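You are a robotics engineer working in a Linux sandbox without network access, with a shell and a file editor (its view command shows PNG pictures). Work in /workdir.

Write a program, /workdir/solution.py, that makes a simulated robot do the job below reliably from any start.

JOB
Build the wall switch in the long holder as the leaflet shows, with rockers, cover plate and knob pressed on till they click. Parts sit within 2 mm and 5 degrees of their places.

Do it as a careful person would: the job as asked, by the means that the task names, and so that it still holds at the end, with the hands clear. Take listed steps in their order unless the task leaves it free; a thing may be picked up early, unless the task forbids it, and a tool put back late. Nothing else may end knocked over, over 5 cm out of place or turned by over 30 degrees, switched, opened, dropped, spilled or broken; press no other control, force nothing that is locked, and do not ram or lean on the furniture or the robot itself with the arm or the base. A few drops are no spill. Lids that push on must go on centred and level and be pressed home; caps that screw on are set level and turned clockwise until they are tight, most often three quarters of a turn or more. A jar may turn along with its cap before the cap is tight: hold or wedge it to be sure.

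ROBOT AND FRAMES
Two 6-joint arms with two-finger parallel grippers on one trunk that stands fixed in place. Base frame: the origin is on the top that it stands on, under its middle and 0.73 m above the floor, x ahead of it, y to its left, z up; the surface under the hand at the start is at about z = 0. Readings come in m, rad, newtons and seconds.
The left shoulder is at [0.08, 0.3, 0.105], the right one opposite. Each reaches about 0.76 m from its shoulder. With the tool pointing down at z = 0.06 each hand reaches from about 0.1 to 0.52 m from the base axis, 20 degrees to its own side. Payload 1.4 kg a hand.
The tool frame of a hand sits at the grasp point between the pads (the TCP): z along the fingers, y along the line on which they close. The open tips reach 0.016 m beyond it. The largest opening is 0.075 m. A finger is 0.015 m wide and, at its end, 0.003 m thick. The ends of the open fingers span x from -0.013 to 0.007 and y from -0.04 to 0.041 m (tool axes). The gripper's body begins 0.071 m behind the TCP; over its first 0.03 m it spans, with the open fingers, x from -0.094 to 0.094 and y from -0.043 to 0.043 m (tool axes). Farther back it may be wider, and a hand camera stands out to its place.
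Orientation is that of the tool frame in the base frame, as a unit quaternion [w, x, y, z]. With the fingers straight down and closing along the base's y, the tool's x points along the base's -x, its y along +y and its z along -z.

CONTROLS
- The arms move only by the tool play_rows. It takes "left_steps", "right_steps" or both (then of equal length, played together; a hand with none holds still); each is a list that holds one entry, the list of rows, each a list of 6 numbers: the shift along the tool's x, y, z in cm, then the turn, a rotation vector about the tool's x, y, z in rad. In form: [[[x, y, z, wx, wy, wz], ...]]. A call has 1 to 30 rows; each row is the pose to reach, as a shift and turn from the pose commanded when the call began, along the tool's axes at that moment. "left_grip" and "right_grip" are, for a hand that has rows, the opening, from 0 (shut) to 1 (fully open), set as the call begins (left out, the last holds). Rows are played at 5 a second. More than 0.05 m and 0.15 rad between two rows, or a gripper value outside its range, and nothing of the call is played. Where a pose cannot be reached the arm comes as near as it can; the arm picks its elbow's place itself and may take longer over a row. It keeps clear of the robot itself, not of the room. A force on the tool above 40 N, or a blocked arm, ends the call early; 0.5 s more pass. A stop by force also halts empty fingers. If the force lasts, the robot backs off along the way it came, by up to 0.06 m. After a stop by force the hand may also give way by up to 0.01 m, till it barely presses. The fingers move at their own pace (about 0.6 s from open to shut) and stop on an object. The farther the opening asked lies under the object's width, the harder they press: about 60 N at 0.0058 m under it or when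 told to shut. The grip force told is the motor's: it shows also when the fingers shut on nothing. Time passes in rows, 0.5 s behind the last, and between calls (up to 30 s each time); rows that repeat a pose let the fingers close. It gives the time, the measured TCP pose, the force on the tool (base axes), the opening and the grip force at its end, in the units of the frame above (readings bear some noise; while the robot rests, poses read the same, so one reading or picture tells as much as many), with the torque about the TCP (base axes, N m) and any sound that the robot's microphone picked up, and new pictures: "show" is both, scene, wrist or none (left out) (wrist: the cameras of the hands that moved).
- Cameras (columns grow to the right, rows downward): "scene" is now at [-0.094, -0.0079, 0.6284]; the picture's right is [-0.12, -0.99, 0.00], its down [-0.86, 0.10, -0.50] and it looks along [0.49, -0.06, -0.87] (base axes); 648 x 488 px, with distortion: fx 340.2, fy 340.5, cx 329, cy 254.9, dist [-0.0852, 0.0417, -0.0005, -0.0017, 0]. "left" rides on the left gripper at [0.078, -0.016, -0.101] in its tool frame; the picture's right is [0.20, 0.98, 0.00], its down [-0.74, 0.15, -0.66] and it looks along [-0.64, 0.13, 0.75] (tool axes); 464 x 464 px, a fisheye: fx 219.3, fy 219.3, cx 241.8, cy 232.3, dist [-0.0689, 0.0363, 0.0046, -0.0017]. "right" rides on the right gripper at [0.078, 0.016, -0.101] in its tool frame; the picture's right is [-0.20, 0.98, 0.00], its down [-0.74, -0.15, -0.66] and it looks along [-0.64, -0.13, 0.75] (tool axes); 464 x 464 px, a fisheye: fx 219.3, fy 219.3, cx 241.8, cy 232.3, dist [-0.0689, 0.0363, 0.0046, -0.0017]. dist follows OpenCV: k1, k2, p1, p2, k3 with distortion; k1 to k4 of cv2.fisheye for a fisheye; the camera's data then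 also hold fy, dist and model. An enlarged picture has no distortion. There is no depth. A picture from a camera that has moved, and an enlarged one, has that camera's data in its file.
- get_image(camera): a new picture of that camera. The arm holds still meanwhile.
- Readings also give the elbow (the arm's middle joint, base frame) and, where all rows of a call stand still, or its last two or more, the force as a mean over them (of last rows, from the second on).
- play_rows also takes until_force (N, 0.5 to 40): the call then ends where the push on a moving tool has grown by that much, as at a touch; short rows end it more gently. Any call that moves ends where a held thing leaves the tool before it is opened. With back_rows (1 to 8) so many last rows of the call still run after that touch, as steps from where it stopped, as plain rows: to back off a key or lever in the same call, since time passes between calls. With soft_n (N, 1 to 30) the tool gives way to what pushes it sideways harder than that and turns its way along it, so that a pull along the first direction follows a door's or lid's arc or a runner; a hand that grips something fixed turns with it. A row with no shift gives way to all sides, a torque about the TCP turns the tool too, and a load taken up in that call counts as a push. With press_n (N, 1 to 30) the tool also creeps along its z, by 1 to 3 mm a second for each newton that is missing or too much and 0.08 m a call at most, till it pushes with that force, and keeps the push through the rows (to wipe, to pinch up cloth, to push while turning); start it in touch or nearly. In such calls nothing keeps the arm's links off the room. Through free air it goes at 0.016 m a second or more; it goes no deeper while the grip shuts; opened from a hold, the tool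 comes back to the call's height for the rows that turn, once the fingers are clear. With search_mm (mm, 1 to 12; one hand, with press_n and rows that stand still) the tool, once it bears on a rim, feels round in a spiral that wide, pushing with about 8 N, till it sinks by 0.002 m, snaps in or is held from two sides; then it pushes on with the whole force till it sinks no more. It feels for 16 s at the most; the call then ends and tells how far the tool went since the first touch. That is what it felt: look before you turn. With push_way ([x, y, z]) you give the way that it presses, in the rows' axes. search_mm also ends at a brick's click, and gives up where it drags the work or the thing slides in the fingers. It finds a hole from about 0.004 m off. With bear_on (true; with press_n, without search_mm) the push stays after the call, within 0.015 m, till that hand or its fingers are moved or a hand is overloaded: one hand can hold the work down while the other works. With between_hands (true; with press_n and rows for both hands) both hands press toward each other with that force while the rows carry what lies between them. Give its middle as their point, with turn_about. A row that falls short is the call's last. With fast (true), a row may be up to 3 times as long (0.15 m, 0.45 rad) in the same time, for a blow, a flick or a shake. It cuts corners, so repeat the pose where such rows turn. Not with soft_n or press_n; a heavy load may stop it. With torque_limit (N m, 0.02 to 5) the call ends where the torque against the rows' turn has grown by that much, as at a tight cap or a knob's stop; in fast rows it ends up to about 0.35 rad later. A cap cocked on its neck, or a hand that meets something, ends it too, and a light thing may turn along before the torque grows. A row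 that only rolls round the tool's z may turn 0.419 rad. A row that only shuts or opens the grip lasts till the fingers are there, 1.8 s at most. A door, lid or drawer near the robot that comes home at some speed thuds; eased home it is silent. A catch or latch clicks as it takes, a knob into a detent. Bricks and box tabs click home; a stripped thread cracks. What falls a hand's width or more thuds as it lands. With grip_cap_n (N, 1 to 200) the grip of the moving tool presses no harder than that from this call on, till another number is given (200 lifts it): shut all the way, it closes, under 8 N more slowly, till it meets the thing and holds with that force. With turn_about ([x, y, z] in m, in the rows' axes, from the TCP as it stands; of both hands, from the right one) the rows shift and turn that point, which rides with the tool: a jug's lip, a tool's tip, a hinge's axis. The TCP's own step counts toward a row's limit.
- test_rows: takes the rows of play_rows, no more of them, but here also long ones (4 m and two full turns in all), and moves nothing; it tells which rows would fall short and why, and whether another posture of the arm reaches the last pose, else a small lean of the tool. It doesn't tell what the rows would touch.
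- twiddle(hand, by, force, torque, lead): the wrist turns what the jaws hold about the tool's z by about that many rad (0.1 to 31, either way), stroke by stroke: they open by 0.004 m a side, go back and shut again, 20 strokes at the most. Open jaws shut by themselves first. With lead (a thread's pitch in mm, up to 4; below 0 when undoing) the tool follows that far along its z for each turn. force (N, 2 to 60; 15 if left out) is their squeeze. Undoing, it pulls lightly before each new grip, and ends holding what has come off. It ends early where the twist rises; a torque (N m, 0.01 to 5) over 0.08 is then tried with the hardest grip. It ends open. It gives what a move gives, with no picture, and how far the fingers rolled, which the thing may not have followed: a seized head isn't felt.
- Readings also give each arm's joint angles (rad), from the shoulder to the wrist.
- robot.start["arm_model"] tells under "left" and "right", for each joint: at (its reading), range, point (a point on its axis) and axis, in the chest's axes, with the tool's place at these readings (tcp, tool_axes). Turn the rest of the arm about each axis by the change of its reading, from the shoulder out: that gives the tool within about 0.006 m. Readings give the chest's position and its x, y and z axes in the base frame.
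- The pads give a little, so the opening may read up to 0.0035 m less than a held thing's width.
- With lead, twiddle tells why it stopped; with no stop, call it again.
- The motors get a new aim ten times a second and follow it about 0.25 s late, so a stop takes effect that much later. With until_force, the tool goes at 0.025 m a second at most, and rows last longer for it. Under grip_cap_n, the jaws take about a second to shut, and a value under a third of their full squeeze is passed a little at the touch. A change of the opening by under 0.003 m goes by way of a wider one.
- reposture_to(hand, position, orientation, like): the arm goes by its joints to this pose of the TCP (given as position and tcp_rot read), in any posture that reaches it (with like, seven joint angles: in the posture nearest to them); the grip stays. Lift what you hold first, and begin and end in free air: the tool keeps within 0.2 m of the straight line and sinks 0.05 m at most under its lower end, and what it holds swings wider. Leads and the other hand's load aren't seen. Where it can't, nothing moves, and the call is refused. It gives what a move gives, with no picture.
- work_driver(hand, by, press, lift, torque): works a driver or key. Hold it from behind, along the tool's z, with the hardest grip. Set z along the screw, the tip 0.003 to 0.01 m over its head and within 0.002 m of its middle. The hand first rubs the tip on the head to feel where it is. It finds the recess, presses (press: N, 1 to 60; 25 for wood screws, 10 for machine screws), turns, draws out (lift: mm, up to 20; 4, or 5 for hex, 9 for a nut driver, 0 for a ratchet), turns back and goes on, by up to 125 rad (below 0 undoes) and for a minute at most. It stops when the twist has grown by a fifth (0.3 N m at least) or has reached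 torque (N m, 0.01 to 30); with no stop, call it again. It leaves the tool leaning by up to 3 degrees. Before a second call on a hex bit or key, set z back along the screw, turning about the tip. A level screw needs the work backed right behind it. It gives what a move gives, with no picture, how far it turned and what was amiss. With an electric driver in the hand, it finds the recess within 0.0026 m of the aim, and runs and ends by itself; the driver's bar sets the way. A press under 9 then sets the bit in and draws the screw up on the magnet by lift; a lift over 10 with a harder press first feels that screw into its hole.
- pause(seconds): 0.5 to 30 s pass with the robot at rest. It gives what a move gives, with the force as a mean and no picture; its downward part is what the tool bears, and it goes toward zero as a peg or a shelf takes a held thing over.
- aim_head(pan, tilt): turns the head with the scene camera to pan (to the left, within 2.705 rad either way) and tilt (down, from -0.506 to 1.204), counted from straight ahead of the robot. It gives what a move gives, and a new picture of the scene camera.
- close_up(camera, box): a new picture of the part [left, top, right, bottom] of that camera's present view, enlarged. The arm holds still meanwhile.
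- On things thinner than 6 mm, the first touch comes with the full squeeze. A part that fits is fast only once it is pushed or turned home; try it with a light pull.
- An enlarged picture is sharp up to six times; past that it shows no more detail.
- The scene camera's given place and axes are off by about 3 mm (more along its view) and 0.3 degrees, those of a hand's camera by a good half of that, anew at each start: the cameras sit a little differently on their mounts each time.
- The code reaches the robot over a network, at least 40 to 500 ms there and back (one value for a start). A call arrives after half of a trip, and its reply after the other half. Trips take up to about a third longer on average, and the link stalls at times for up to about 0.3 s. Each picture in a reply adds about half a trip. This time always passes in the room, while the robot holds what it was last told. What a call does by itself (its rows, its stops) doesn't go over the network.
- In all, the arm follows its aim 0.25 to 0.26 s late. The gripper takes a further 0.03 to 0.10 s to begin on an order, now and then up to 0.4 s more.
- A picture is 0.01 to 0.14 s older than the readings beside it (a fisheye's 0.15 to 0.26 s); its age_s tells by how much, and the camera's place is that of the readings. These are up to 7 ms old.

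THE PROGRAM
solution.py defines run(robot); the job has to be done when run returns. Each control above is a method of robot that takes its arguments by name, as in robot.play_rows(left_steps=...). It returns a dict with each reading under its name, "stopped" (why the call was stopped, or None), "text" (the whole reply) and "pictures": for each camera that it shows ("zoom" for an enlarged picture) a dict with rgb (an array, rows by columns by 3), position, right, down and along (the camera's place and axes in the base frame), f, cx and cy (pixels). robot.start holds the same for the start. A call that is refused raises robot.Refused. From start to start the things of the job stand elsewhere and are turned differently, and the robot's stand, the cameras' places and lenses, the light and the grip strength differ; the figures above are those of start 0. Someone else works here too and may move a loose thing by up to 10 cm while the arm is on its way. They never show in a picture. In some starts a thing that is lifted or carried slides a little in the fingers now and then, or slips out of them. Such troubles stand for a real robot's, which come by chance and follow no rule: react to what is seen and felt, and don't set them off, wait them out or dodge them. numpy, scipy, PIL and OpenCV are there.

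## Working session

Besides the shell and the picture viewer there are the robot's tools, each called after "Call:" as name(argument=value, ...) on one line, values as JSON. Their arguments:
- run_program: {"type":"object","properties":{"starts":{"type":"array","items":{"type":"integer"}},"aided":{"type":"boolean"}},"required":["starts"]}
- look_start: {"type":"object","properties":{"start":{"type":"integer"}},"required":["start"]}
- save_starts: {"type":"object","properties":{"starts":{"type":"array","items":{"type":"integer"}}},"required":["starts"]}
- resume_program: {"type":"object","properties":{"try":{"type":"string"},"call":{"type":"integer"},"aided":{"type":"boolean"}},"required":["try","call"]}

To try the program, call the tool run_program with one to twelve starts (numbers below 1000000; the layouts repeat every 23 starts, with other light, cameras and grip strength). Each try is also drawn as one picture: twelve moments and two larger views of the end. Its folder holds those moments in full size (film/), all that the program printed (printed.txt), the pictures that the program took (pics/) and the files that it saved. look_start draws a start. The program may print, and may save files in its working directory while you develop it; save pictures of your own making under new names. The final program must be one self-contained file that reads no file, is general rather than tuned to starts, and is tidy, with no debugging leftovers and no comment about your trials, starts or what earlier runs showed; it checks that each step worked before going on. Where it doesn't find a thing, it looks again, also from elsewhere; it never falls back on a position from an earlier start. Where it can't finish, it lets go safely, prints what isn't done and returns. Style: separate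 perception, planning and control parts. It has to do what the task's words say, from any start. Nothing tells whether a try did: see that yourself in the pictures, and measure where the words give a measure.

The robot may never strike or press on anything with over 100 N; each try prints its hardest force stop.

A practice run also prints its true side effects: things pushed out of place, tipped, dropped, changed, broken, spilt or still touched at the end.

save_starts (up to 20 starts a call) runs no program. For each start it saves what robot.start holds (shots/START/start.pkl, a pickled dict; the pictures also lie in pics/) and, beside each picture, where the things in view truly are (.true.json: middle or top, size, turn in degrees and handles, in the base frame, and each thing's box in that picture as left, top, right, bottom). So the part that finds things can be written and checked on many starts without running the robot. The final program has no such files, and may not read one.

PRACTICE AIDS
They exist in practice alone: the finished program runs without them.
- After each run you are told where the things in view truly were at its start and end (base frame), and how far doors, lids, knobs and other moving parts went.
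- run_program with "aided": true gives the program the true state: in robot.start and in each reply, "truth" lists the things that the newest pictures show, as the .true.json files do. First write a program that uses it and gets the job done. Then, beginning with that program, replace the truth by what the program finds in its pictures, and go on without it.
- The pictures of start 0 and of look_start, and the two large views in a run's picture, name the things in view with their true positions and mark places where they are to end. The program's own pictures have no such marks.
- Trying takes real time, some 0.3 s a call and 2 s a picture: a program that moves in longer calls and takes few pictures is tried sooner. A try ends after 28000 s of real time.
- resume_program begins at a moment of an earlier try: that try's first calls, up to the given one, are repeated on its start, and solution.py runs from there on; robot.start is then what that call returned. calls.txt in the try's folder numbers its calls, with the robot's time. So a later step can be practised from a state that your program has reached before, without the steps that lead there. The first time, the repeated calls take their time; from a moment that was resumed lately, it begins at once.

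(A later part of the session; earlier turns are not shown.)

```bash
cd /workdir && cat src/45_estimate.py src/50_kinematics.py src/55_steps.py
```

```text
def transfer(pose):
    """The matrix that restates six small offsets, given in a pose's axes, in the axes it is given in."""
    turn = pose[:3, :3]
    return np.block([[turn, np.cross(pose[:3, 3], turn.T).T], [np.zeros((3, 3)), turn]])


def spread_of(shift, height, tilt, yaw):
    """The covariance of a pose with these spreads."""
    return np.diag(np.array([shift, shift, height, tilt, tilt, yaw]) ** 2)


class ReadingError:
    """A Kalman filter for how far a hand truly lies from where its motors read it.

    Each joint has a lasting offset, one that changes with the posture and one that changes
    with every move; a last shift stands for the scene camera's own error.
    """

    SPREADS = np.concatenate([[0.02, 0.02, 0.03, 0.05, 0.05, 0.05], [0.005, 0.006, 0.008, 0.012, 0.012, 0.012],
                              [0.001, 0.001, 0.001, 0.003, 0.003, 0.004], [0.003, 0.003, 0.002]])
    TRAVELS = np.repeat([np.inf, 1.5, 0.02, np.inf], [6, 6, 6, 3])

    def __init__(self, linkage, angles):
        self.linkage, self.angles = linkage, angles
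        self.state = np.zeros(len(self.SPREADS))
        self.covariance = np.diag(self.SPREADS ** 2)
        shift = self.effect(angles)[:3]
        gain = self.covariance @ shift.T @ np.linalg.inv(shift @ self.covariance @ shift.T + np.eye(3) * 0.007 ** 2)
        self.covariance -= gain @ shift @ self.covariance

    def effect(self, angles):
        rates = self.linkage.rates(angles)
        tool = self.linkage.forward(angles)[0]
        return np.hstack([rates, rates, rates, np.vstack([tool[:3, :3].T, np.zeros((3, 3))])])

    def offset(self, angles):
        """The true tool pose's offset from the read one."""
        return self.effect(angles) @ (self.state * self.fading(angles))

    def as_read(self, tool):
        """What the motors will read when the tool truly has this pose."""
        angles = self.linkage.angles_for(nudged(tool, -self.offset(self.angles)))
        return tool @ inverse(nudged(np.eye(4), self.offset(self.angles if angles is None else angles)))

    def fading(self, angles):
        return np.exp(-np.linalg.norm(angles - self.angles) / self.TRAVELS)

    def follow(self, angles):
        fading = self.fading(angles) * np.exp(-0.003 / self.TRAVELS)
        self.state *= fading
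        self.covariance = self.covariance * np.outer(fading, fading) + np.diag(self.SPREADS ** 2 * (1 - fading ** 2))
        self.angles = angles

    def loosen(self):
        """Allows for the give of the joints under a push."""
        self.covariance += np.diag((4 * self.SPREADS * (self.TRAVELS < 0.1)) ** 2)

    def spread_at(self, tool_in_thing):
        """How unsure the hand's pose makes a thing's seen pose, in the thing's axes."""
        effect = transfer(tool_in_thing) @ self.effect(self.angles)
        return effect @ self.covariance @ effect.T

    def correct(self, tool_in_thing, surprise, before, after):
        """Takes in that a thing was seen off by a surprise, whose spread fell from before to after."""
        gain = self.covariance @ (transfer(tool_in_thing) @ self.effect(self.angles)).T @ np.linalg.inv(before)
        self.state -= gain @ surprise
        self.covariance -= gain @ (before - after) @ gain.T
# ======================================================================================
# Planning
# ======================================================================================

def downward(x, y, z, heading):
    """A tool pose with the fingers straight down and the camera's side toward a heading."""
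    return flat(x, y, z, heading) @ rigid((np.pi, 0, 0))


class Linkage:
    """An arm's kinematics: a turning foot, three pitch joints, a wrist swing and a roll."""

    JOINTS = [0, 1, 3, 4, 5, 6]
    MOTOR_OFFSET = 0.068    # the middle of the swing joint's motor stands out so far from the wrist

    def __init__(self, model, chest):
        self.rest = np.array(model["at"])[self.JOINTS]
        self.limits = np.array(model["range"])[self.JOINTS]
        self.points = carry(chest, np.array(model["point"])[self.JOINTS])
        self.axes = unit(np.array(model["axis"])[self.JOINTS]) @ chest[:3, :3].T
        axes = Rotation.from_matrix(np.array(model["tool_axes"])).as_matrix()
        tools = [chest @ rigid(turn, model["tcp"]) for turn in (axes, axes.T)]
        self.tool = max(tools, key=lambda tool: abs(tool[:3, 2] @ self.axes[5]))
        self.foot, shoulder, elbow, knuckle = self.points[:4]
        wrist = self.points[5] + self.axes[5] * ((self.points[4] - self.points[5]) @ self.axes[5])
        self.wrist_in_tool = carry(inverse(self.tool), wrist)
        self.points[4] = wrist + self.MOTOR_OFFSET * unit(self.points[4] - wrist)
        self.shoulder = np.array([np.linalg.norm((shoulder - self.foot)[:2]), shoulder[2]])
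        self.lengths = np.linalg.norm(np.diff([shoulder, elbow, knuckle, wrist], axis=0), axis=1)
        self.side = np.sign(self.axes[0, 2])
        self.zero = np.zeros(6)
        self.zero = self.rest - self.angles_for(self.tool)

    def forward(self, angles):
        """The tool's pose, and a point on and the direction of each joint's axis."""
        motion, points, axes = np.eye(4), [], []
        for point, axis, change in zip(self.points, self.axes, angles - self.rest):
            points.append(carry(motion, point))
            axes.append(motion[:3, :3] @ axis)
            turn = rigid(axis * change)[:3, :3]
            motion = motion @ rigid(turn, point - turn @ point)
        return motion @ self.tool, np.array(points), np.array(axes)

    def rates(self, angles):
        """How the tool moves, along and about its own axes, with each joint."""
        tool, points, axes = self.forward(angles)
        return np.vstack([(np.cross(axes, tool[:3, 3] - points) @ tool[:3, :3]).T, (axes @ tool[:3, :3]).T])

    def bearing(self, tool):
        """The direction from the foot to the wrist."""
        x, y, _ = carry(tool, self.wrist_in_tool) - self.foot
        return np.arctan2(y, x)

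    def angles_for(self, tool):
        """The elbow-up joint angles for a tool pose, or None where the arm is too short."""
        wrist, bearing = carry(tool, self.wrist_in_tool), self.bearing(tool)
        out = wrist - self.foot
        x_axis, _, z_axis = (flat(yaw=-bearing) @ tool)[:3, :3].T
        pitch = np.pi + np.arctan2(-z_axis[0], -z_axis[2])
        swing_axis = np.array([np.cos(pitch), 0, -np.sin(pitch)])
        roll = np.arctan2(np.linalg.det([swing_axis, x_axis, z_axis]), swing_axis @ x_axis)
        upper, fore, neck = self.lengths
        span = (np.hypot(*out[:2]), wrist[2]) - self.shoulder - neck * np.array([np.sin(pitch), np.cos(pitch)])
        cosine = (span @ span - upper ** 2 - fore ** 2) / (2 * upper * fore)
        if abs(cosine) > 1:
            return None
        bend = np.arccos(cosine)
        lean = np.arctan2(*span) - np.arctan2(fore * np.sin(bend), upper + fore * cosine)
        return self.zero + (self.side * bearing, lean, bend, pitch - lean - bend,
                            -self.side * np.arcsin(z_axis[1]), self.side * roll)

    def slack(self, tool):
        """How far the tightest joint stays from its end, or the elbow from straight; negative if beyond."""
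        angles = self.angles_for(tool)
        if angles is None:
            return -1.0
        return min((angles - self.limits[:, 0]).min(), (self.limits[:, 1] - angles).min(),
                   0.5 * (angles[2] - self.zero[2] - 0.2))

    def eased(self, tool):
        """A tool pose, leant in or out as little as keeps the joints off their ends; the foot may not swing round."""
        axis = np.cross(UP, unit((tool[:3, 3] - self.foot) * (1, 1, 0)))
        leant = (rigid(rigid(axis * lean * DEG)[:3, :3] @ tool[:3, :3], tool[:3, 3])
                 for lean in sorted(range(-45, 46), key=abs))
        pose = next((pose for pose in leant if self.slack(pose) > 0.005), tool)
        return pose if abs(self.bearing(pose) - self.bearing(tool)) < 0.5 else tool
@dataclass(eq=False)
class Seat:
    """One step of the leaflet: a kind of part, and its place on the part that takes it."""
    kind: Kind
    base: object                # the seat of the part that takes it
    x_mm: float
    z_mm: float
    pose: np.ndarray = None     # where the part sits, once it is in

    @property
    def place(self):
        return self.base.pose @ flat(self.x_mm * MM, 0, self.z_mm * MM)

    @property
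    def stack(self):
        """The seats from the holder up to this one."""
        return (self.base.stack if self.base else []) + [self]


def is_home(miss):
    """Whether a part that is six numbers off its place counts as sitting in it."""
    return np.abs(miss[:3]).max() < 1.6 * MM and np.abs(miss[3:]).max() < 4 * DEG


def leaflet_steps(holder_pose):
    """The holder and then the thirteen parts in the leaflet's order; x runs right as seen from the label."""
    holder = Seat(HOLDER, None, 0, 0, holder_pose)
    frame = Seat(FRAME, holder, 0, 11)
    modules = [Seat(kind, frame, (bay - 1.5) * BAY_PITCH, 3) for bay, kind in enumerate((BODY, BODY, BODY, DIMMER))]
    sliders = [Seat(SLIDER, body, 0, 14) for body in modules[:3]]
    rockers = [Seat(kind, slider, 0, 5) for kind, slider in zip((RED_ROCKER, WHITE_ROCKER, WHITE_ROCKER), sliders)]
    return [holder, frame, *modules, *sliders, *rockers, Seat(COVER, frame, 0, 12), Seat(KNOB, modules[3], 0, 20)]


class Bench:
    """What is known to stand on the bench.  Its constants are in the holder's axes."""

    WORK_AREA = np.array([(-0.46, -0.34), (0.45, 0.28)])
    KEEP_OUT = {"wall": ((-2, 0.42, -1), (2, 1, 2)), "sill": ((-0.16, 0.36, 0.18), (2, 1, 0.34)),
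                "shelf": ((-2, -2, -1), (-0.64, 1, 2)), "other kit": ((0.53, -0.2, 0), (2, 1, 0.11)),
                "other leaflet": ((0.5, 0.19, 0), (2, 1, 0.28))}

    def __init__(self, holder, leaflet):
        self.holder, self.leaflet = holder, leaflet
        self.seats = leaflet_steps(holder)
        self.loose = []
        self.unseen = []    # the sightings that no hand could get to, or that it came for and did not find
        self.patience = 2   # how often that may happen at one spot
        self.furniture = [Solid(box_corners(*box)).moved(holder) for box in self.KEEP_OUT.values()]
        self.board = LEAFLET.solids[0].moved(leaflet)

    @property
    def next_mat(self):
        """The solid within which the flat parts of the other kit lie."""
        return Solid(box_corners((0.425, -0.09, 0), (2, 1, 0.02))).moved(self.holder)

    @property
    def filled(self):
        return [seat for seat in self.seats if seat.pose is not None]

    @property
    def empty(self):
        return [seat for seat in self.seats if seat.pose is None]

    @property
    def things(self):
        return self.loose + self.filled

    @property
    def assembly(self):
        """The solids of the holder and of the parts in it."""
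        return [solid for seat in self.filled for solid in seat.kind.solids(seat.pose)]

    @property
    def needed(self):
        return list(dict.fromkeys(seat.kind for seat in self.empty))

    @property
    def missing(self):
        return [kind for kind in self.needed if self.spare(kind) < 0]

    def spare(self, kind):
        """How many more parts of a kind have been found than are still to be fitted."""
        return sum(part.kind.upright is kind for part in self.loose) - sum(seat.kind is kind for seat in self.empty)

    def stock(self, kind):
        """The loose parts of a kind to choose from: one that lies on the work, else the clearest sightings."""
        parts = sorted((part for part in self.loose if part.kind.upright is kind), key=lambda part: -part.support)
        return [part for part in parts if part.perched] or parts[:[s.kind for s in self.empty].count(kind)]

    def covers(self, point, margin=0.0):
        """Whether a point lies in the work area, grown by a margin."""
        spot = carry(inverse(self.holder), (*point[:2], 0))[:2]
        return (spot > self.WORK_AREA[0] - margin).all() and (spot < self.WORK_AREA[1] + margin).all()

    def forget(self, part):
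        """Gives up a sighting that has proved of no use."""
        self.loose.remove(part)
        self.unseen.append(part)

    def refutes(self, part):
        """Whether this sighting was given up too often to believe in it."""
        return sum(old.kind is part.kind and same_spot(old, part) for old in self.unseen) >= self.patience

    def note(self, sightings):
        """Takes in parts that were seen.  Where a part suits two kinds nearly as well, the kit's numbers decide."""
        taken = Obstacles([self.board, *HOLDER.solids(self.holder)])
        fresh = [part for part in sightings if self.covers(part.pose[:3, 3]) and not self.refutes(part)
                 and taken.clearance(balls_of([part.pose[:3, 3] + 5 * MM * UP], 0)) > 0]
        for old, new in itertools.product(self.unseen + self.loose, fresh):
            if old.kind is new.kind and same_spot(old, new):
                new.failed_grasps = old.failed_grasps
        self.loose = distinct(fresh + [old for old in self.loose
                                       if not any(new.kind is old.kind.upright and overlap(old, new) for new in fresh)])
        swaps = [(old.support - new.support, old, new) for old in self.loose for new in fresh if same_spot(old, new)]
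        for loss, old, new in sorted(swaps, key=lambda swap: swap[0]):
            if loss < 0.15 and old in self.loose and self.spare(new.kind) < 0 < self.spare(old.kind.upright):
                self.loose[self.loose.index(old)] = new

    @contextmanager
    def lacking(self, part):
        """The bench as if a loose part had been taken away."""
        self.loose.remove(part)
        try:
            yield
        finally:
            self.loose.append(part)

    def solids(self, without=()):
        """Everything that an arm has to keep clear of, but for the given parts and seats."""
        things = [thing for thing in self.things if thing not in without]
        return [*self.furniture, self.board.grown(6 * MM),
                *(solid for thing in things for solid in thing.kind.solids(thing.pose))]
```

```bash
cd /workdir && cat src/57_plan.py
```

```text
def grasp_of(kind, turn, lean=0.0, cant=0.0, along=0.0):
    """The tool's pose in a part's axes: turned, leaning toward the camera's side, canted aside, shifted along it."""
    tips = kind.tips_mm * MM + 5 * MM * abs(np.sin(lean))
    tilt = rigid((cant, 0, 0)) @ rigid((0, -lean, 0))
    return flat(yaw=turn) @ downward(along, 0, tips, 0) @ tilt @ rigid(shift=(1.5 * MM, 0, -TIP))


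def grasps_of(kind, turns, tilts, shares=(0,)):
    """Grasps, shifted by shares of the part's length, with their costs: upright ones in the middle cost least."""
    grasps, turns = [], np.arange(12) * 30 * DEG if kind.round else turns
    for turn, (lean, cant), share in itertools.product(turns, tilts, shares):
        length = kind.size[:2] @ np.abs([np.cos(turn), np.sin(turn)])
        cost = abs(lean) / (20 * DEG) + (lean / (18 * DEG)) ** 2 + abs(cant) / (5 * DEG) + 7 * abs(share)
        if share == 0 or length > 35 * MM:
            grasps.append((grasp_of(kind, turn, lean, cant, share * length), cost))
    return grasps


def lean_of(grasp):
    return np.arctan2(-grasp[2, 0], -grasp[2, 2])


def width_of(kind, grasp):
    return kind.size[np.argmax(np.abs(grasp[:3, 1]))]


def limb(start, end, radius):
    """A solid round a stretch."""
    rays = unit([ray for ray in itertools.product((-1, 0, 1), repeat=3) if np.count_nonzero(ray) == 2])
    return Solid(np.vstack([start + 1.25 * radius * rays, end + 1.25 * radius * rays]))


def foot_solid(foot):
    """The room that an arm's foot claims: a roll with round ends that lies across the bench."""
    rays = [(np.cos(around) * np.cos(along), np.sin(along), np.sin(around) * np.cos(along))
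            for around in np.arange(12) * 30 * DEG for along in np.array([-75, -45, -15, 15, 45, 75]) * DEG]
    return Solid([(foot[0], foot[1] + end, 0.038) + 0.047 * np.array(ray) for ray in rays for end in (-0.066, 0.066)])


def room_to_slide(kind, way, obstacles):
    """The least gap that a part keeps while it slides through level poses."""
    return obstacles.clearance(balls_of([carry(pose, kind.footprint) for pose in path_through(way, 12 * MM)], 0))


@dataclass
class Stroke:
    """A push that frees a part: where the part is to end, and the poses through which the held cover plate slides."""
    part: Sighting
    goal: np.ndarray
    way: list
    cost: float


@dataclass
class Leg:
    """One arm's errand: a part, how it is gripped, and its turn in its seat, its spot on the bench or its stroke."""
    arm: object
    part: Sighting
    grasp: np.ndarray
    opening: float
    cost: float
    turn: np.ndarray = None
    spot: np.ndarray = None
    stroke: Stroke = None


def cost_of(option):
    return option.cost


class Planner:
    """Chooses arms, grasps and routes."""

    TRAVEL_TIPS = 85 * MM
    # The room that a route keeps to the arm itself, the stand and the rest: the wished-for first.
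    MARGINS = np.array([(20, 20, 15), (12, 12, 9), (5, 5, 9), (2, 2, 2)]) * MM
    # For a route's stations: the share swung toward the front, the wrist's radius and the least height; high ones last.
    DETOURS = sorted(itertools.product((0, 0.35, 0.7), (0.38, 0.32, 0.27, 0.24, 0.21, 0.18), (0, 0.15, 0.22)),
                     key=lambda detour: detour[2] > 0.2)
    FITTING_TILTS = np.array([(lean, 0) for lean in (0, 8, 16, 22)]) * DEG
    RELAY_TILTS = np.array(list(itertools.product((0, 12, -12, 22, -22, 32, -32, 42),
                                                  (0, 7, -7, 13, -13, 20, -20)))) * DEG
    RAKING_TILTS = np.array([(0, 0), (-12, 0)]) * DEG
    STROKE_LENGTHS = np.array([60, 70, 80, 90, 105, 120, 150]) * MM
    RELAY_COST = 3.5
    HOPELESS = 20.0                  # a leg that costs more than this is the last resort
    AT_FOOT = 0.17, 0.145, 6 * DEG   # radius, height and lean from which a hand sees the bench at its own foot
    LEANS = (-35 * DEG, 45 * DEG)    # beyond these the fingers' backs or the camera would meet the bench
    POLE = [limb(np.array([0.005, 0, -0.04]), np.array([0.005, 0, -0.02]), 0.06),
            limb(np.array([0.005, 0, 0]), np.array([-0.17, 0, 0.6]), 0.03),
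            Solid(box_corners((-0.036, -0.036, 0), (0.036, 0.036, 0.115)))]
    FLOOR = Solid(box_corners((-2, -2, -1), (2, 2, -6 * MM)))

    def __init__(self, bench, arms):
        self.bench, self.arms = bench, arms
        self.stand = [*self.POLE, *(foot_solid(arm.linkage.foot) for arm in arms)]
        shoulders = [limb(arm.linkage.foot - UP, arm.linkage.foot, 0.07) for arm in arms]
        self.body, self.eaves = Obstacles(self.stand), Obstacles([*self.stand, *shoulders])
        self.rest_poses, self.resting = {}, {}
        for arm in arms:
            self.rest_poses[arm] = self.rest_pose(arm)
            self.resting[arm] = arm.limbs(arm.linkage.angles_for(self.rest_poses[arm]), 0.05)

    def obstacles(self, arm, without=(), also=()):
        others = [solid for other, solids in self.resting.items() if other is not arm for solid in solids]
        return Obstacles([*self.bench.solids(without), *others, *also])

    def gaps(self, arm, tool, opening, obstacles, load=()):
        """How far a hand with its load and forearm stays from its own upper arm, the stand and the obstacles."""
        angles = arm.linkage.angles_for(tool)
        if angles is None:
            return -np.ones(3)
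        foot, shoulder, elbow, knuckle, motor = arm.linkage.forward(angles)[1][:5]
        hand = hand_balls(opening, arm.mount[:3, 3], load)
        hand[:, :3] = carry(tool, hand[:, :3])
        balls = np.vstack([hand, balls_of(motor, 0.045), balls_of(np.linspace(elbow, knuckle, 5), 0.05)])
        upper_arm = np.vstack([np.linspace(foot * (1, 1, 0), shoulder, 4), np.linspace(shoulder, elbow, 8)])
        own = (cdist(hand[:, :3], upper_arm).min(axis=1) - hand[:, 3]).min() - 0.046
        return np.array([own, self.body.clearance(balls), obstacles.clearance(balls)])

    def strain(self, arm, tool, rise, opening, obstacles):
        """The cost of working at a tool pose and up to a rise above it; infinite where the arm cannot."""
        if arm.linkage.slack(tool) < -0.1:
            return np.inf
        read = arm.error.as_read(tool)
        slack = min(arm.linkage.slack(read), arm.linkage.slack(raised(read, rise)))
        if slack < 0.05 or (gaps := self.gaps(arm, tool, opening, obstacles)).min() < -1 * MM:
            return np.inf
        body = min(*gaps[:2], *self.gaps(arm, read, opening, obstacles)[:2],
                   *self.gaps(arm, self.aloft(arm, tool), opening, obstacles))
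        if body < 1 * MM:
            return np.inf
        cramp = max(0.0, 1 - gaps[2] / (5 * MM), 1 - body / (18 * MM), 2 - body / (5 * MM))
        return 15 * max(0.0, 0.18 - slack) + 4 * cramp

    def pickups(self, arm, part, grasps, count):
        """The few easiest legs that an arm can begin with one of these (grasp, cost), the easiest first."""
        obstacles = self.obstacles(arm, [part], [self.FLOOR])
        legs = []
        for grasp, cost in sorted(grasps, key=lambda pair: pair[1]):
            if sum(leg.cost <= cost for leg in legs) >= count:
                break
            cost += 4 * sum(side == arm.side and np.allclose(grasp, tried, atol=likeness)
                            for side, tried in part.failed_grasps for likeness in (0.01, 0.25))
            options = []
            for gap, extra in ((8 * MM, 0.0), (4.5 * MM, 1.0)):
                opening = min(WIDEST, width_of(part.kind, grasp) + 2 * gap)
                tips = carry(grasp, [(0, side * opening / 2, TIP) for side in (-1, 1)])
                scrapes = tips[:, 2].min() < 0.9 * MM or carry(part.pose, tips)[:, 2].min() < 0
                strain = np.inf if scrapes else self.strain(arm, part.pose @ grasp, 40 * MM, opening, obstacles)
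                options.append(Leg(arm, part, grasp, opening, cost + extra + strain))
            legs.append(min(options, key=cost_of))
        return sorted((leg for leg in legs if leg.cost < np.inf), key=cost_of)[:count]

    def seat_strain(self, leg, seat, grasp):
        """The cost of working at a seat with a grasp given in the seat's axes."""
        obstacles = self.obstacles(leg.arm, [leg.part, *self.bench.filled])
        return self.strain(leg.arm, seat.place @ grasp, (seat.kind.entry_mm + 32) * MM, leg.opening, obstacles)

    def fitting(self, arm, part, seat):
        """The easiest leg that takes a part straight to its seat, or None."""
        legs, grasps = [], grasps_of(part.kind, (0, np.pi), self.FITTING_TILTS)
        for leg, heading in itertools.product(self.pickups(arm, part, grasps, len(grasps)), (0, np.pi)):
            turn = flat(yaw=heading - yaw_of(leg.grasp))
            legs.append(replace(leg, turn=turn, cost=leg.cost + self.seat_strain(leg, seat, turn @ leg.grasp)))
        return min((leg for leg in legs if leg.cost < np.inf), key=cost_of, default=None)

    def righting(self, arm, part):
        """The easiest leg that takes a tipped part with the hand leaning so that it can turn it back, or None."""
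        grasps = []
        for turn, lean in itertools.product((0, np.pi), np.linspace(*self.LEANS, 9)):
            grasp = grasp_of(part.kind, turn, lean)
            needed = lean_of(inverse(part.kind.righted_axes) @ grasp)
            short = abs(needed - np.clip(needed, *self.LEANS))
            grasps += [(grasp, short / (12 * DEG))] if short < 30 * DEG else []
        return next(iter(self.pickups(arm, part, grasps, 1)), None)

    def onward(self, part, seat):
        """For each arm that has one, the leg that fits an upright part or turns a tipped one."""
        legs = [self.righting(arm, part) if part.kind.righted else self.fitting(arm, part, seat) for arm in self.arms]
        return [leg for leg in legs if leg]

    def free_spots(self, part, near):
        """Level poses with room for a part and the fingers, those nearest to a point first."""
        obstacles = self.obstacles(None, [part], self.stand)
        footprint = part.kind.footprint
        spots = [spot for spot in itertools.product(np.arange(0.06, 0.55, 0.02), np.arange(-0.44, 0.45, 0.02))
                 if self.bench.covers(spot, -30 * MM - part.kind.radius)]
        spots.sort(key=lambda spot: np.linalg.norm(spot - near[:2]))
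        for room in (22 * MM, 12 * MM):
            for spot, yaw in itertools.product(spots, np.arange(12) * 30 * DEG):
                pose = flat(*spot, 0, yaw)
                if obstacles.clearance(balls_of(carry(pose, footprint), 0)) > room:
                    yield pose

    def setting_down(self, leg, spot):
        """A leg completed by setting its part down on a spot."""
        obstacles = self.obstacles(leg.arm, [leg.part], [self.FLOOR])
        strain = self.strain(leg.arm, spot @ leg.grasp, 40 * MM, leg.opening, obstacles)
        return replace(leg, spot=spot, cost=leg.cost + strain)

    def handy(self, arm):
        """A point that an arm reaches with ease."""
        return 0.55 * self.bench.holder[:3, 3] + 0.45 * arm.linkage.foot

    def parking_for(self, arm):
        """Where an arm can put down the part that it holds: level if the hand can lean so far, else on one edge."""
        part = Sighting(arm.held, arm.tool @ arm.hold, 1.0)
        spots = list(itertools.islice(self.free_spots(part, self.handy(arm)), 800))
        lean, tips = lean_of(inverse(arm.hold)), flat(z=TIP)
        for share in (1, 0.85, 0.5, 0):
            short = lean - share * np.clip(lean, *self.LEANS)
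            grasp = inverse(arm.hold) @ tips @ rigid((0, short, 0)) @ inverse(tips)
            leg = Leg(arm, part, grasp, min(WIDEST, arm.opening + 12 * MM), 0.0)
            leg = min((self.setting_down(replace(leg, cost=rank / 400), spot) for rank, spot in enumerate(spots)),
                      key=cost_of)
            if leg.cost < np.inf:
                place = leg.spot @ grasp @ arm.hold
                return raised(place, -carry(place, part.kind.corners)[:, 2].min())
        raise Setback(f"there is no room to put the {part.kind.name} down")

    def any_pickups(self, part, count=5):
        """The easiest legs that begin by taking a part with any grasp at all."""
        turns = np.arange(0, 360, 180 if part.kind.large else 90) * DEG
        shares = (0, -0.3, 0.3, -0.43, 0.43) if part.kind.large else (0, -0.3, 0.3)
        grasps = grasps_of(part.kind, turns, self.RELAY_TILTS, shares)
        return [leg for arm in self.arms for leg in self.pickups(arm, part, grasps, count)]

    def relay(self, part, onward):
        """The easiest leg that moves a part to a spot from which it has an easy onward leg, or None."""
        pickups = self.any_pickups(part)
        between = np.mean([arm.linkage.foot for arm in self.arms], axis=0) + (0.17, 0, 0)
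        legs = []
        for spot in itertools.islice(self.free_spots(part, between), 1200 if pickups else 0):
            with self.bench.lacking(part):
                further = min(map(cost_of, onward(Sighting(part.kind, spot, 1.0))), default=np.inf)
            if further < self.RELAY_COST:
                leg = min((self.setting_down(leg, spot) for leg in pickups), key=cost_of)
                if leg.cost < np.inf:
                    legs.append(replace(leg, cost=leg.cost + further + self.RELAY_COST))
            if len(legs) >= 18:
                break
        return min(legs, key=cost_of, default=None)

    def errand(self, parts, onward):
        """The easiest of the parts' onward legs, or of the relays that lead to one; None if there is none."""
        legs = [leg for part in parts for leg in onward(part)]
        if all(leg.cost > self.RELAY_COST for leg in legs):
            legs += [leg for part in parts if (leg := self.relay(part, onward))]
        return min(legs, key=cost_of, default=None)

    def withdrawn(self, pose, direction):
        """A pose of the cover plate, shifted in a direction till nothing hangs over it; None if that is far."""
        poses = (rigid(shift=out * MM * direction) @ pose for out in range(0, 61, 15))
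        return next((pose for pose in poses if room_to_slide(COVER, [raised(pose, 0.036)], self.eaves) > 5 * MM), None)

    def plate_ways(self, part, heading, length, obstacles):
        """The ways, with their costs, to push a part squarely with an edge of the cover plate, slipped in behind it."""
        axes = flat(*part.middle[:2], 0, heading)
        xs, ys, _ = carry(inverse(axes) @ part.pose, part.kind.corners).T
        first_touch = np.average(ys, weights=np.exp(-xs / (3 * MM)))
        for side, bite, quarter in itertools.product((-1, 1), np.array([7, 11, 16, 24]) * MM, (0, 1)):
            depth, breadth = np.roll(COVER.size[:2], quarter) / 2
            y = side * (breadth - bite - max(0.0, -side * first_touch))
            start, end = (axes @ flat(xs.min() - depth + x, y, 0, quarter * 90 * DEG) for x in (-9 * MM, length))
            if room_to_slide(COVER, [start, end], obstacles) < 7 * MM:
                continue
            way = [self.withdrawn(start, side * axes[:3, 1]), start, end, self.withdrawn(end, side * axes[:3, 1])]
            if all(pose is not None for pose in way) and (room := room_to_slide(COVER, way, obstacles)) > 7 * MM:
                yield way, 50 * MM / bite + 40 * MM / room

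    def strokes(self, part):
        """The pushes that take a part to where a hand can grip it."""
        others = self.bench.solids([part])
        for_part, for_plate = Obstacles(others), Obstacles([*others, self.bench.next_mat, *self.stand])
        for heading, length in itertools.product(yaw_of(part.pose) + np.arange(24) * 15 * DEG, self.STROKE_LENGTHS):
            goal = Sighting(part.kind, rigid(shift=length * flat(yaw=heading)[:3, 0]) @ part.pose, 1.0)
            room = room_to_slide(part.kind, [part.pose, goal.pose], for_part)
            if room < 0 or not self.bench.covers(goal.middle, -20 * MM):
                continue
            if ways := list(self.plate_ways(part, heading, length, for_plate)):
                with self.bench.lacking(part):
                    further = min(map(cost_of, self.any_pickups(goal, 1)), default=np.inf)
                if further < self.HOPELESS / 1.5:
                    yield from (Stroke(part, goal.pose, way, cost + further) for way, cost in ways)

    def best_stroke(self, arm, grasp, strokes):
        """The easiest of these strokes for an arm that holds the cover plate with a grasp."""
        obstacles = self.obstacles(arm, [strokes[0].part], [self.FLOOR, self.bench.next_mat])
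        best = replace(strokes[0], cost=np.inf)
        for stroke in itertools.takewhile(lambda stroke: stroke.cost < best.cost, sorted(strokes, key=cost_of)):
            cost = stroke.cost + max(self.strain(arm, pose @ grasp, 40 * MM, COVER.size[1], obstacles)
                                     for pose in path_through(stroke.way, 40 * MM))
            best = min(best, replace(stroke, cost=cost), key=cost_of)
        return best

    def raking(self, part):
        """A leg toward pushing a part out of a corner with the cover plate, or None."""
        cover = next((cover for cover in self.bench.stock(COVER) if cover is not part), None)
        if cover is None:
            return None
        grasps = [grasp for grasp, _ in grasps_of(COVER, (0, np.pi), self.RAKING_TILTS, (-0.38, 0.38))]
        with self.bench.lacking(cover):
            strokes = list(self.strokes(part))
            plans = [(arm, grasp, stroke) for arm, grasp in itertools.product(self.arms, grasps if strokes else ())
                     if (stroke := self.best_stroke(arm, grasp, strokes)).cost < np.inf]
        least = min((stroke.cost for _, _, stroke in plans), default=None)

        def onward(rake):
            return [replace(leg, stroke=stroke) for arm, grasp, stroke in plans
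                    for leg in self.pickups(arm, rake, [(grasp, stroke.cost - least)], 1)]

        return self.errand([cover] if plans else [], onward)

    def clearing(self, part, reach=30 * MM):
        """A leg that takes the nearest neighbour within a reach away from a part that is hemmed in, or None."""
        ball = balls_of(part.middle, part.kind.radius)
        gaps = {other: Obstacles(other.kind.solids(other.pose)).clearance(ball)
                for other in self.bench.loose if other is not part}
        for other in sorted((other for other in gaps if gaps[other] < reach), key=gaps.get):
            for leg in sorted(self.any_pickups(other), key=cost_of):
                spots = (spot for spot in self.free_spots(other, self.handy(leg.arm))
                         if apart(spot, part.pose) > part.kind.radius + other.kind.radius + reach + 10 * MM)
                legs = (self.setting_down(leg, spot) for spot in itertools.islice(spots, 800))
                if easy := next((done for done in legs if done.cost < leg.cost + 1), None):
                    return easy
        return None

    def next_leg(self, seat):
        """The leg that best brings a part nearer to a seat, or None."""
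        parts = self.bench.stock(seat.kind)
        leg = self.errand(parts, functools.partial(self.onward, seat=seat))
        if leg and leg.cost < self.HOPELESS:
            return leg
        remedies = self.clearing, self.raking, functools.partial(self.clearing, reach=110 * MM)
        return next(filter(None, (remedy(part) for remedy in remedies for part in parts)), leg)

    @staticmethod
    def drawn_in(arm, tool, radius, least=0.0):
        """A tool pose shifted till the wrist is within a radius of the arm's foot, and no nearer than the least."""
        out = (carry(tool, arm.linkage.wrist_in_tool) - arm.linkage.foot) * (1, 1, 0)
        return rigid(shift=unit(out) * min(max(np.linalg.norm(out), least), radius) - out) @ tool

    def aloft(self, arm, tool):
        """The pose at travelling height over a tool pose, drawn in where the arm is too short."""
        tool = raised(tool, max(0.0, self.TRAVEL_TIPS - carry(tool, (0, 0, TIP))[2]))
        options = [tool, *(self.drawn_in(arm, tool, radius) for radius in np.arange(0.56, 0.36, -0.01))]
        return next((option for option in options if arm.slack(option) > 0.04), arm.linkage.eased(tool))

    @staticmethod
    def sweep(arm, first, last):
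        """Tool poses after the first up to the last, with the joints turning evenly and the height held."""
        start, end = arm.linkage.angles_for(first), arm.linkage.angles_for(last)
        if start is None or end is None:
            return [last]
        poses = []
        for share in np.linspace(0, 1, int(np.abs(end - start).max() / 0.13) + 2)[1:-1]:
            tool = arm.linkage.forward(start + share * (end - start))[0]
            poses.append(raised(tool, first[2, 3] + share * (last[2, 3] - first[2, 3]) - tool[2, 3]))
        return poses + [last]

    def stations(self, arm, ends):
        """Poses by way of which a route may lead: its ends raised, drawn in and swung toward the front."""
        foot = rigid(shift=arm.linkage.foot)
        for (swing, radius, height), end in itertools.product(self.DETOURS, ends):
            inner = self.drawn_in(arm, raised_to(end, height), radius, least=0.25)
            station = arm.linkage.eased(foot @ flat(yaw=-swing * arm.linkage.bearing(end)) @ inverse(foot) @ inner)
            if arm.linkage.slack(station) > -0.05:
                yield station

    def route(self, arm, goal, margins):
        """Tool poses that lead up, across and down to a goal with a margin for each gap, or None.

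        Where an end has less room than that, the route has to gain room as it leaves that end.
        """
        others = [solid for other in self.arms if other is not arm for solid in other.limbs(other.angles, 0.05)]
        obstacles = self.obstacles(arm, also=others)
        ends = self.aloft(arm, arm.tool), self.aloft(arm, goal)
        end_gaps = [self.gaps(arm, end, WIDEST, obstacles, arm.load) for end in ends]

        def clear(pose):
            near = [gaps - 2 * MM + margins * np.linalg.norm(pose[:3, 3] - end[:3, 3]) / (0.8, 0.16, 0.12)
                    for end, gaps in zip(ends, end_gaps)]
            return (self.gaps(arm, pose, WIDEST, obstacles, arm.load) > np.min([margins, *near], axis=0)).all()

        def reach(paths, station):
            onward = ((path, self.sweep(arm, path[-1], station)) for path in paths)
            return next((path + poses for path, poses in onward if all(map(clear, poses))), None)

        trees = [[[end]] for end in ends]
        for station in filter(clear, itertools.chain(ends[1:], self.stations(arm, ends))):
            out, back = paths = [reach(tree, station) for tree in trees]
            if out and back:
                return [*out, *back[-2::-1], goal]
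            for tree, path in zip(trees, paths):
                tree += [path] if path else []
        return None

    @staticmethod
    def high_pose(arm, bearing, radius, height, lean=0.0):
        """A tool pose with the camera's side toward the arm's foot; a lean points the fingers that way too."""
        spot = arm.linkage.foot[:2] + radius * np.array([np.cos(bearing), np.sin(bearing)])
        return downward(*spot, height, bearing + np.pi) @ rigid((0, lean, 0))

    def attainable(self, arm, tools):
        """Those of these high poses that an arm can get to with room to spare."""
        obstacles = self.obstacles(arm)
        return (tool for tool in tools if arm.linkage.slack(tool) > 0.03
                and self.gaps(arm, tool, WIDEST, obstacles).min() > 14 * MM and self.route(arm, tool, self.MARGINS[1]))

    def lookouts(self, arm, bearings, radius, height=0.15, lean=0.0):
        """High poses round an arm's foot; the bearings count in degrees, outward from straight ahead."""
        outward = DEG * np.sign(arm.linkage.foot[1])
        return self.attainable(arm, [self.high_pose(arm, turn * outward, radius, height, lean) for turn in bearings])

    def facing(self, arm, point):
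        """A high pose from which a hand's camera sees a point on the bench."""
        out = (point - arm.linkage.foot)[:2]
        bearing, radius = np.arctan2(out[1], out[0]), min(np.linalg.norm(out) + 0.03, 0.42)
        stands = [(radius - back, 0.11) for back in (0, 0.03, 0.06, 0.1, 0.15)] if radius > 0.15 else [self.AT_FOOT]
        tools = [self.high_pose(arm, bearing + aside * DEG, *stand)
                 for aside in (0, -12, 12, -24, 24) for stand in stands]
        return next(self.attainable(arm, tools), arm.tool)

    def rest_pose(self, arm):
        """Where an arm waits, out of the other's way and of the scene camera's view."""
        wide = self.lookouts(arm, (80, 60, 100, 40, 20), 0.2)
        tucked = self.lookouts(arm, (80, 60, 40, 20, 10, 0, -10, -20, -30, -45), 0.125)
        return next(itertools.chain(wide, tucked), arm.tool)
```

```bash
cd /workdir && cat src/60_arm.py src/65_scout.py
```

```text
# ======================================================================================
# Control
# ======================================================================================

class Rig:
    """The robot's latest readings, the clicks that it has heard, and its cameras."""

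    def __init__(self, robot):
        self.robot = robot
        self.readings = robot.start
        self.lenses = {name: View(picture) for name, picture in robot.start["pictures"].items()}
        self.clicks = 0

    def call(self, control, **arguments):
        try:
            return getattr(self.robot, control)(**arguments)
        except self.robot.Refused as refusal:
            raise Setback(f"{control} was refused: {refusal}") from refusal

    def act(self, control, **arguments):
        self.readings = self.call(control, **arguments)
        self.clicks += bool(re.search(r"heard:.*(snap|click)", self.readings["text"]))
        return self.readings

    def aim_head(self, point):
        """Turns the scene camera toward a point."""
        x, y, z = point - self.lenses["scene"].pose[:3, 3]
        reply = self.act("aim_head", pan=float(np.clip(np.arctan2(y, x), -1.5, 1.5)),
                         tilt=float(min(np.arctan2(-z, np.hypot(x, y)), 1.2)))
        self.lenses["scene"] = View(reply["pictures"]["scene"])

    def close_up(self, camera, points):
        """An enlarged picture round points given in the camera's axes."""
        lens = self.lenses[camera]
        pixels = np.clip(lens.pixels(points), 0, (lens.width, lens.height))
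        low, high = np.floor(pixels.min(axis=0)), np.ceil(pixels.max(axis=0))
        if (high - low).min() < 16:
            raise Setback(f"the {camera} camera does not look that way")
        return View(self.call("close_up", camera=camera, box=[int(n) for n in (*low, *high)])["pictures"]["zoom"])


class Arm:
    """One arm, moved in true poses: its readings corrected by what its camera has seen."""

    def __init__(self, rig, side):
        self.rig, self.side = rig, side
        start = rig.robot.start
        chest = rigid(np.array(start["chest axes"]).T, start["chest position"])
        self.linkage = Linkage(start["arm_model"][side], chest)
        self.error = ReadingError(self.linkage, self.angles)
        self.mount = inverse(self.read_pose) @ rig.lenses[side].pose
        self.command = self.read_pose    # what the motors will read once they have followed their aim
        self.command_known = False
        self.calibrated = False
        self.fingers_support = 0.7       # how clearly the fingers were seen when the mount was measured
        self.held = None                 # the kind of part in the fingers
        self.hold = None                 # its pose in the tool's axes

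    def reading(self, name):
        return self.rig.readings[f"{self.side}_{name}"]

    @property
    def angles(self):
        return np.array(self.reading("joint angles"))[Linkage.JOINTS]

    @property
    def opening(self):
        return self.reading("grip_width")

    @property
    def read_pose(self):
        w, x, y, z = self.reading("tcp_rot")
        return rigid(Rotation.from_quat([x, y, z, w]).as_matrix(), self.reading("position"))

    @property
    def tool(self):
        return nudged(self.read_pose, self.error.offset(self.angles))

    @property
    def camera(self):
        return self.tool @ self.mount

    @property
    def load(self):
        """The corners of the held part in the tool's axes."""
        return carry(self.hold, self.held.corners) if self.held else ()

    def limbs(self, angles, radius):
        """Solids round the arm's straight pieces, from the foot to the fingers."""
        tool, joints, _ = self.linkage.forward(angles)
        chain = [*joints[:5], *carry(tool, [(-0.044, 0, -0.06), self.mount[:3, 3], (0, 0, -0.03)])]
        return [limb(start, end, radius) for start, end in zip(chain, chain[1:])]

    def slack(self, tool):
        return self.linkage.slack(self.error.as_read(tool))

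    def play(self, poses, opening=None, **options):
        """Plays one row for each of these read poses, in as few calls as the robot allows."""
        if opening is not None:
            options[f"{self.side}_grip"] = float(np.clip(opening / WIDEST, 0, 1))
        while poses:
            offsets = (offset_of(inverse(self.command) @ pose) for pose in poses[:30])
            rows = [(offset * (100, 100, 100, 1, 1, 1)).tolist()
                    for offset in itertools.takewhile(lambda offset: np.linalg.norm(offset[3:]) < 2.9, offsets)]
            reply = self.rig.act("play_rows", **{f"{self.side}_steps": [rows]}, **options)
            self.error.follow(self.angles)
            self.command, poses = poses[len(rows) - 1], poses[len(rows):]
            short = "out of reach" in reply["text"] and np.linalg.norm((self.command - self.read_pose)[:3, 3]) > 15 * MM
            if reply["stopped"] or short or "leant on" in reply["text"]:
                self.command, self.command_known = self.read_pose, False
                raise Setback(f"the {self.side} arm was stopped: {reply['stopped'] or 'it has no room there'}")

    def run_up(self, goal):
        """A read pose above a read goal from which every joint comes in one way, so that friction acts alike."""
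        above = raised(goal, 9 * MM)
        angles = self.linkage.angles_for(above)
        if angles is None:
            return goal
        rates = self.linkage.rates(angles)
        swing = 0.028
        foot_turn = -swing * (rates[:3, 4] @ rates[:3, 0]) / (rates[:3, 0] @ rates[:3, 0])
        return nudged(above, rates @ (foot_turn, 0, 0, 0, swing, 0.03))

    def move(self, *tools, fine=False, **options):
        """Moves through free air by way of true tool poses, and learns how far the arm trails its aim."""
        *stations, goal = [self.linkage.eased(self.error.as_read(tool)) for tool in tools]
        poses = [self.command]
        for station in stations + [self.run_up(goal) if fine else goal]:
            poses += steps_between(poses[-1], station, 40 * MM, 0.145)
        if fine:
            poses += poses[-1:] + steps_between(poses[-1], goal, 2 * MM, 0.145)
        trust = 0.6 if self.command_known and np.linalg.norm((goal - self.command)[:3, 3]) < 35 * MM else 1.0
        try:
            self.play(poses[1:] + [goal], **options)
        except Setback:
            self.back_off(poses)
            raise
        self.command, self.command_known = nudged(goal, trust * offset_of(inverse(goal) @ self.read_pose)), fine

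    def back_off(self, way):
        """Goes back a little along the read poses of a way on which the arm was stopped."""
        here = self.read_pose
        distances = [np.linalg.norm(offset_of(inverse(here) @ pose) * (1, 1, 1, 0.1, 0.1, 0.1)) for pose in way]
        passed = [way[k] for k in range(np.argmin(distances)) if k == 0 or distances[k] > 30 * MM]
        if passed:
            with suppress(Setback):
                self.play(steps_between(here, passed[-1], 10 * MM, 0.1))

    def lift(self, height):
        self.command = self.command if self.command_known else self.read_pose
        self.move(*steps_between(self.tool, raised(self.tool, height), 12 * MM, 1.0))

    def press(self, force, seconds, **options):
        """Creeps straight down till the hand pushes with a force."""
        down = self.tool[:3, :3].T @ -UP
        self.command_known = False
        self.play([self.command] * int(5 * seconds), press_n=force, push_way=down.tolist(), **options)
        self.command = self.read_pose
        self.error.loosen()

    def grip(self, opening):
        self.play([self.command], opening)

    def screens(self, margin=1.0 * MM):
        """What of the hand stands in its camera's way."""
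        return [(solid.moved(inverse(self.mount)), margin) for solid in hand_solids(self.opening)]

    def close_up(self, point, radius):
        """An enlarged picture of a ball round a true point."""
        middle = carry(inverse(self.camera), point)
        view = self.rig.close_up(self.side, middle + radius * np.vstack([np.eye(3)[:2], -np.eye(3)[:2]]))
        view.pose = self.camera
        return view

    def find_fingers(self):
        """Measures where the camera sits relative to the fingertips."""
        view = self.close_up(carry(self.tool, (0, 0, 5 * MM)), 50 * MM)
        sureness = sureness_of(3 * MM, 3 * MM, 0.15 * DEG, 0.15 * DEG)
        fit = seek_shape(view, fingers_shape(self.opening), inverse(self.mount), sureness, 6 * MM)
        if fit.support > self.fingers_support:
            self.mount, self.fingers_support = inverse(fit.pose), fit.support

    def sight(self, view, shape, pose, spread, screens=(), least=0.7):
        """Finds a resting thing in a picture and corrects the hand's pose by it.

        Returns the thing's pose, moved by its share of the mismatch, or None if it is not there.
        """
        tool_in_thing = inverse(pose) @ self.tool
        before = self.error.spread_at(tool_in_thing) + spread
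        expected = inverse(self.camera) @ pose
        shift, yaw = np.sqrt(np.trace(before[:3, :3])), np.sqrt(before[5, 5])
        variants = [(0, 0, z, 0, 0, turn) for z in ((0, -4 * MM, 4 * MM) if before[2, 2] > (3 * MM) ** 2 else (0,))
                    for turn in ((0, -3.5 * DEG, 3.5 * DEG) if yaw > 1.5 * DEG else (0,))]
        sureness, screens = np.linalg.inv(before), [*self.screens(), *screens]
        fit = seek_shape(view, shape, expected, sureness, 2 * MM + 2.5 * shift, screens, variants)
        if 0.4 < fit.support < 0.9:
            fit = best_nearby(view, shape, fit, expected, sureness, screens)
        if fit.support < least:
            return None
        surprise = offset_of(inverse(expected) @ fit.pose)
        self.error.correct(tool_in_thing, surprise, before, np.linalg.inv(sureness + fit.information))
        view.pose = self.camera
        return nudged(pose, spread @ np.linalg.solve(before, surprise))

    def holds(self):
        """Whether the fingers still stand as wide as the part that they took."""
        return self.held is not None and abs(self.opening + MM - width_of(self.held, inverse(self.hold))) < 3.5 * MM

    def find_hold(self, view, hiding=(), shaded=False):
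        """Measures how the held part sits in the fingers; it may have slid or swung between them.

        A part that is shaded by its seat shows less of itself, and is sought only near where it was.
        """
        squared = between_pads(self.held, self.hold)
        expected = inverse(self.mount) @ squared
        pivot = inverse(squared) @ rigid(shift=(0, 0, TIP - 4 * MM))
        to_part = transfer(pivot)
        firm, loose = (np.linalg.inv(to_part @ np.diag(np.square(spreads)) @ to_part.T) for spreads in (
            (0.2 * MM, 0.3 * MM, 0.3 * MM, 0.5 * DEG, 0.7 * DEG, 0.5 * DEG),
            (1.2 * MM, 0.4 * MM, 2.5 * MM, 0.8 * DEG, 6 * DEG, 0.6 * DEG)))
        screens = self.screens(0.3 * MM) + [(solid.moved(inverse(self.camera)), 0.0) for solid in hiding]
        slop = 0.3 * MM
        best = fit_shape(view, self.held.shape, expected, firm, None, screens, (2.5, 2, 1.5, 1, 1, 1), slop)
        searches = ((0,), 4 * MM, 0.04), (range(-20, 21, 4), 8 * MM, 0.1), (range(-46, 47, 4), 12 * MM, 0.15)
        for swings, reach, lead in searches[:1] if shaded else searches:
            variants = [offset_of(pivot @ rigid((0, swing * DEG, 0)) @ inverse(pivot)) for swing in swings]
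            fit = seek_shape(view, self.held.shape, expected, loose, reach, screens, variants, slop=slop)
            if self.held.large:
                fit = best_nearby(view, self.held.shape, fit, expected, loose, screens)
            best = fit if fit.support > best.support + lead else best
            if best.support > 0.8:
                break
        if best.support < (0.45 if shaded else 0.62):
            raise Setback(f"the {self.held.name} cannot be made out in the fingers")
        self.hold = self.mount @ best.pose

    def lower_hold(self, drop):
        """Takes in that the held part is so much lower than it looked, and so farther along the line of sight."""
        ray = (self.hold - self.mount)[:3, 3]
        self.hold = rigid(shift=-ray * drop / (self.tool[2, :3] @ ray)) @ self.hold
class Scout:
    """Points the cameras at the bench to find the holder, the leaflet and the loose parts."""

    TILE = 0.23

    def __init__(self, rig, arms):
        self.rig, self.arms = rig, arms

    def scene_view(self, middle, half, height=20 * MM):
        """An enlarged scene picture of a square on the bench; the head turns if it has to."""
        corners = box_corners((-half, -half, 0), (half, half, height)) + (*middle[:2], 0)
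        lens = self.rig.lenses["scene"]
        inner = 0.3 * corners + 0.7 * corners.mean(axis=0)
        if not lens.shows(lens.pixels(carry(inverse(lens.pose), inner))).all():
            self.rig.aim_head(corners.mean(axis=0))
        return self.rig.close_up("scene", carry(inverse(self.rig.lenses["scene"].pose), corners))

    def screens(self, view):
        return [(solid.moved(inverse(view.pose)), 0.0) for arm in self.arms for solid in arm.limbs(arm.angles, 0.04)]

    def find_large(self, overview, kind):
        """The best sighting of a large thing: guessed from an overview and confirmed close up."""
        found = []
        for guess in find_parts(overview, [kind], (0.25, 0), 0.6, least=0.4)[:4]:
            middle, half = guess.pose[:2, 3], kind.radius + 20 * MM
            view = self.scene_view(middle, half)
            found += find_parts(view, [kind], middle, half, self.screens(view))
            if any(part.support > 0.8 for part in found):
                break
        return max(found, key=lambda part: part.support, default=None)

    def find_holder(self):
        """The holder's pose, with its label toward the robot."""
        for aside in (0, 0.25, -0.25):
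            self.rig.aim_head(np.array([0.26, aside, 0]))
            holder = self.find_large(self.rig.lenses["scene"], HOLDER)
            if holder:
                return holder.pose @ flat(yaw=np.pi * (holder.pose[0, 1] < 0))
        raise Setback("the holder was not found")

    def find_leaflet(self, holder):
        """The pose of the leaflet, which stands somewhere behind the holder."""
        behind = holder @ flat(0.02, 0.18)
        middle = carry(behind, (0, 0.07, 0.1))
        sureness = sureness_of(0.1, 1 * MM, 0.2 * DEG, 0.3)
        variants = [(0, y, 0, 0, 0, yaw * DEG) for y in (-0.04, 0, 0.04) for yaw in np.arange(-12, 12.1, 1.5)]
        for half in (0.28, 0.36):
            view = self.scene_view(middle, half, 0.22)
            screens = self.screens(view)
            rough = seek_shape(view, LEAFLET, inverse(view.pose) @ behind, sureness, 0.12, screens, variants, tries=8)
            columns = [seek_shape(view, LEAFLET, rough.pose @ flat(0.134 * column), sureness, 0.015, screens)
                       for column in (-1, 0, 1)]
            fit = max(columns, key=lambda fit: fit.support * fit.share)
            if fit.support > 0.5:
                return grounded(view, fit.pose)
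            self.rig.aim_head(middle)
        raise Setback("the leaflet was not found")

    def scan_from_head(self, bench):
        """Lists the loose parts that the scene camera shows."""
        kinds = bench.needed
        self.rig.aim_head(carry(bench.holder, (0, -0.06, 0)))
        overview = self.rig.lenses["scene"]
        found = [part for kind in kinds if kind.large and (part := self.find_large(overview, kind))]
        for step in itertools.product(np.arange(-2, 3), np.arange(-2.5, 3)):
            middle = carry(bench.holder, (0, -0.03, 0))[:2] + self.TILE * np.array(step)
            if bench.covers(middle, 0.3 * self.TILE):
                half = self.TILE / 2 + 25 * MM
                found += find_parts(self.scene_view(middle, half), [k for k in kinds if not k.large], middle, half)
        bench.note(found)

    def suspects(self, bench, kind, point, ring, tries):
        """What may be a fallen part in one ring of squares round a point, the likeliest first."""
        half, found = 50 * MM + kind.radius, []
        for step in itertools.product(range(-ring, ring + 1), repeat=2):
            middle = np.array([*(point[:2] + 0.1 * np.array(step)), 20 * MM])
            if max(1, *np.abs(step)) == ring and bench.covers(middle, 0.07):
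                view = self.scene_view(middle, half, 40 * MM)
                parts = find_tumbled(view, kind, middle, half, bench, self.screens(view), tries, least=22)
                found += distinct((part for part in parts if bench.covers(part.middle, 0.08)), merit_of)[:1]
        return distinct(found, merit_of)

    @staticmethod
    def examine(bench, arm, kind, point):
        """The ways in which a part near a point may lie, as a hand's camera shows it."""
        half = kind.radius + 30 * MM
        view, eye = arm.close_up(point, half), arm.camera[:3, 3]
        points = [eye + (point - eye) * (eye[2] - height) / (eye[2] - point[2]) for height in (10 * MM, 35 * MM)]
        return [part for point in points
                for part in find_tumbled(view, kind, point, half, bench, arm.screens(), 300, least=35)]

    @staticmethod
    def scan_from_hand(bench, arm, kinds, steps=((0, 0),)):
        """Looks for parts in squares round the spot under a hand's camera; whether one more was found."""
        known = sum(map(bench.spare, kinds))
        rivals = [kind for kind in LOOK_ALIKES if kind in bench.needed and set(kinds) & set(LOOK_ALIKES)]
        for ahead, aside in steps:
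            middle = carry(arm.tool, (0.05 + 0.1 * ahead, 0.11 * aside, 0)) * (1, 1, 0)
            view = arm.close_up(middle, 0.14)
            bench.note(find_parts(view, list(dict.fromkeys(kinds + rivals)), middle, 0.15, arm.screens()))
            if sum(map(bench.spare, kinds)) > known:
                return True
        return False
```

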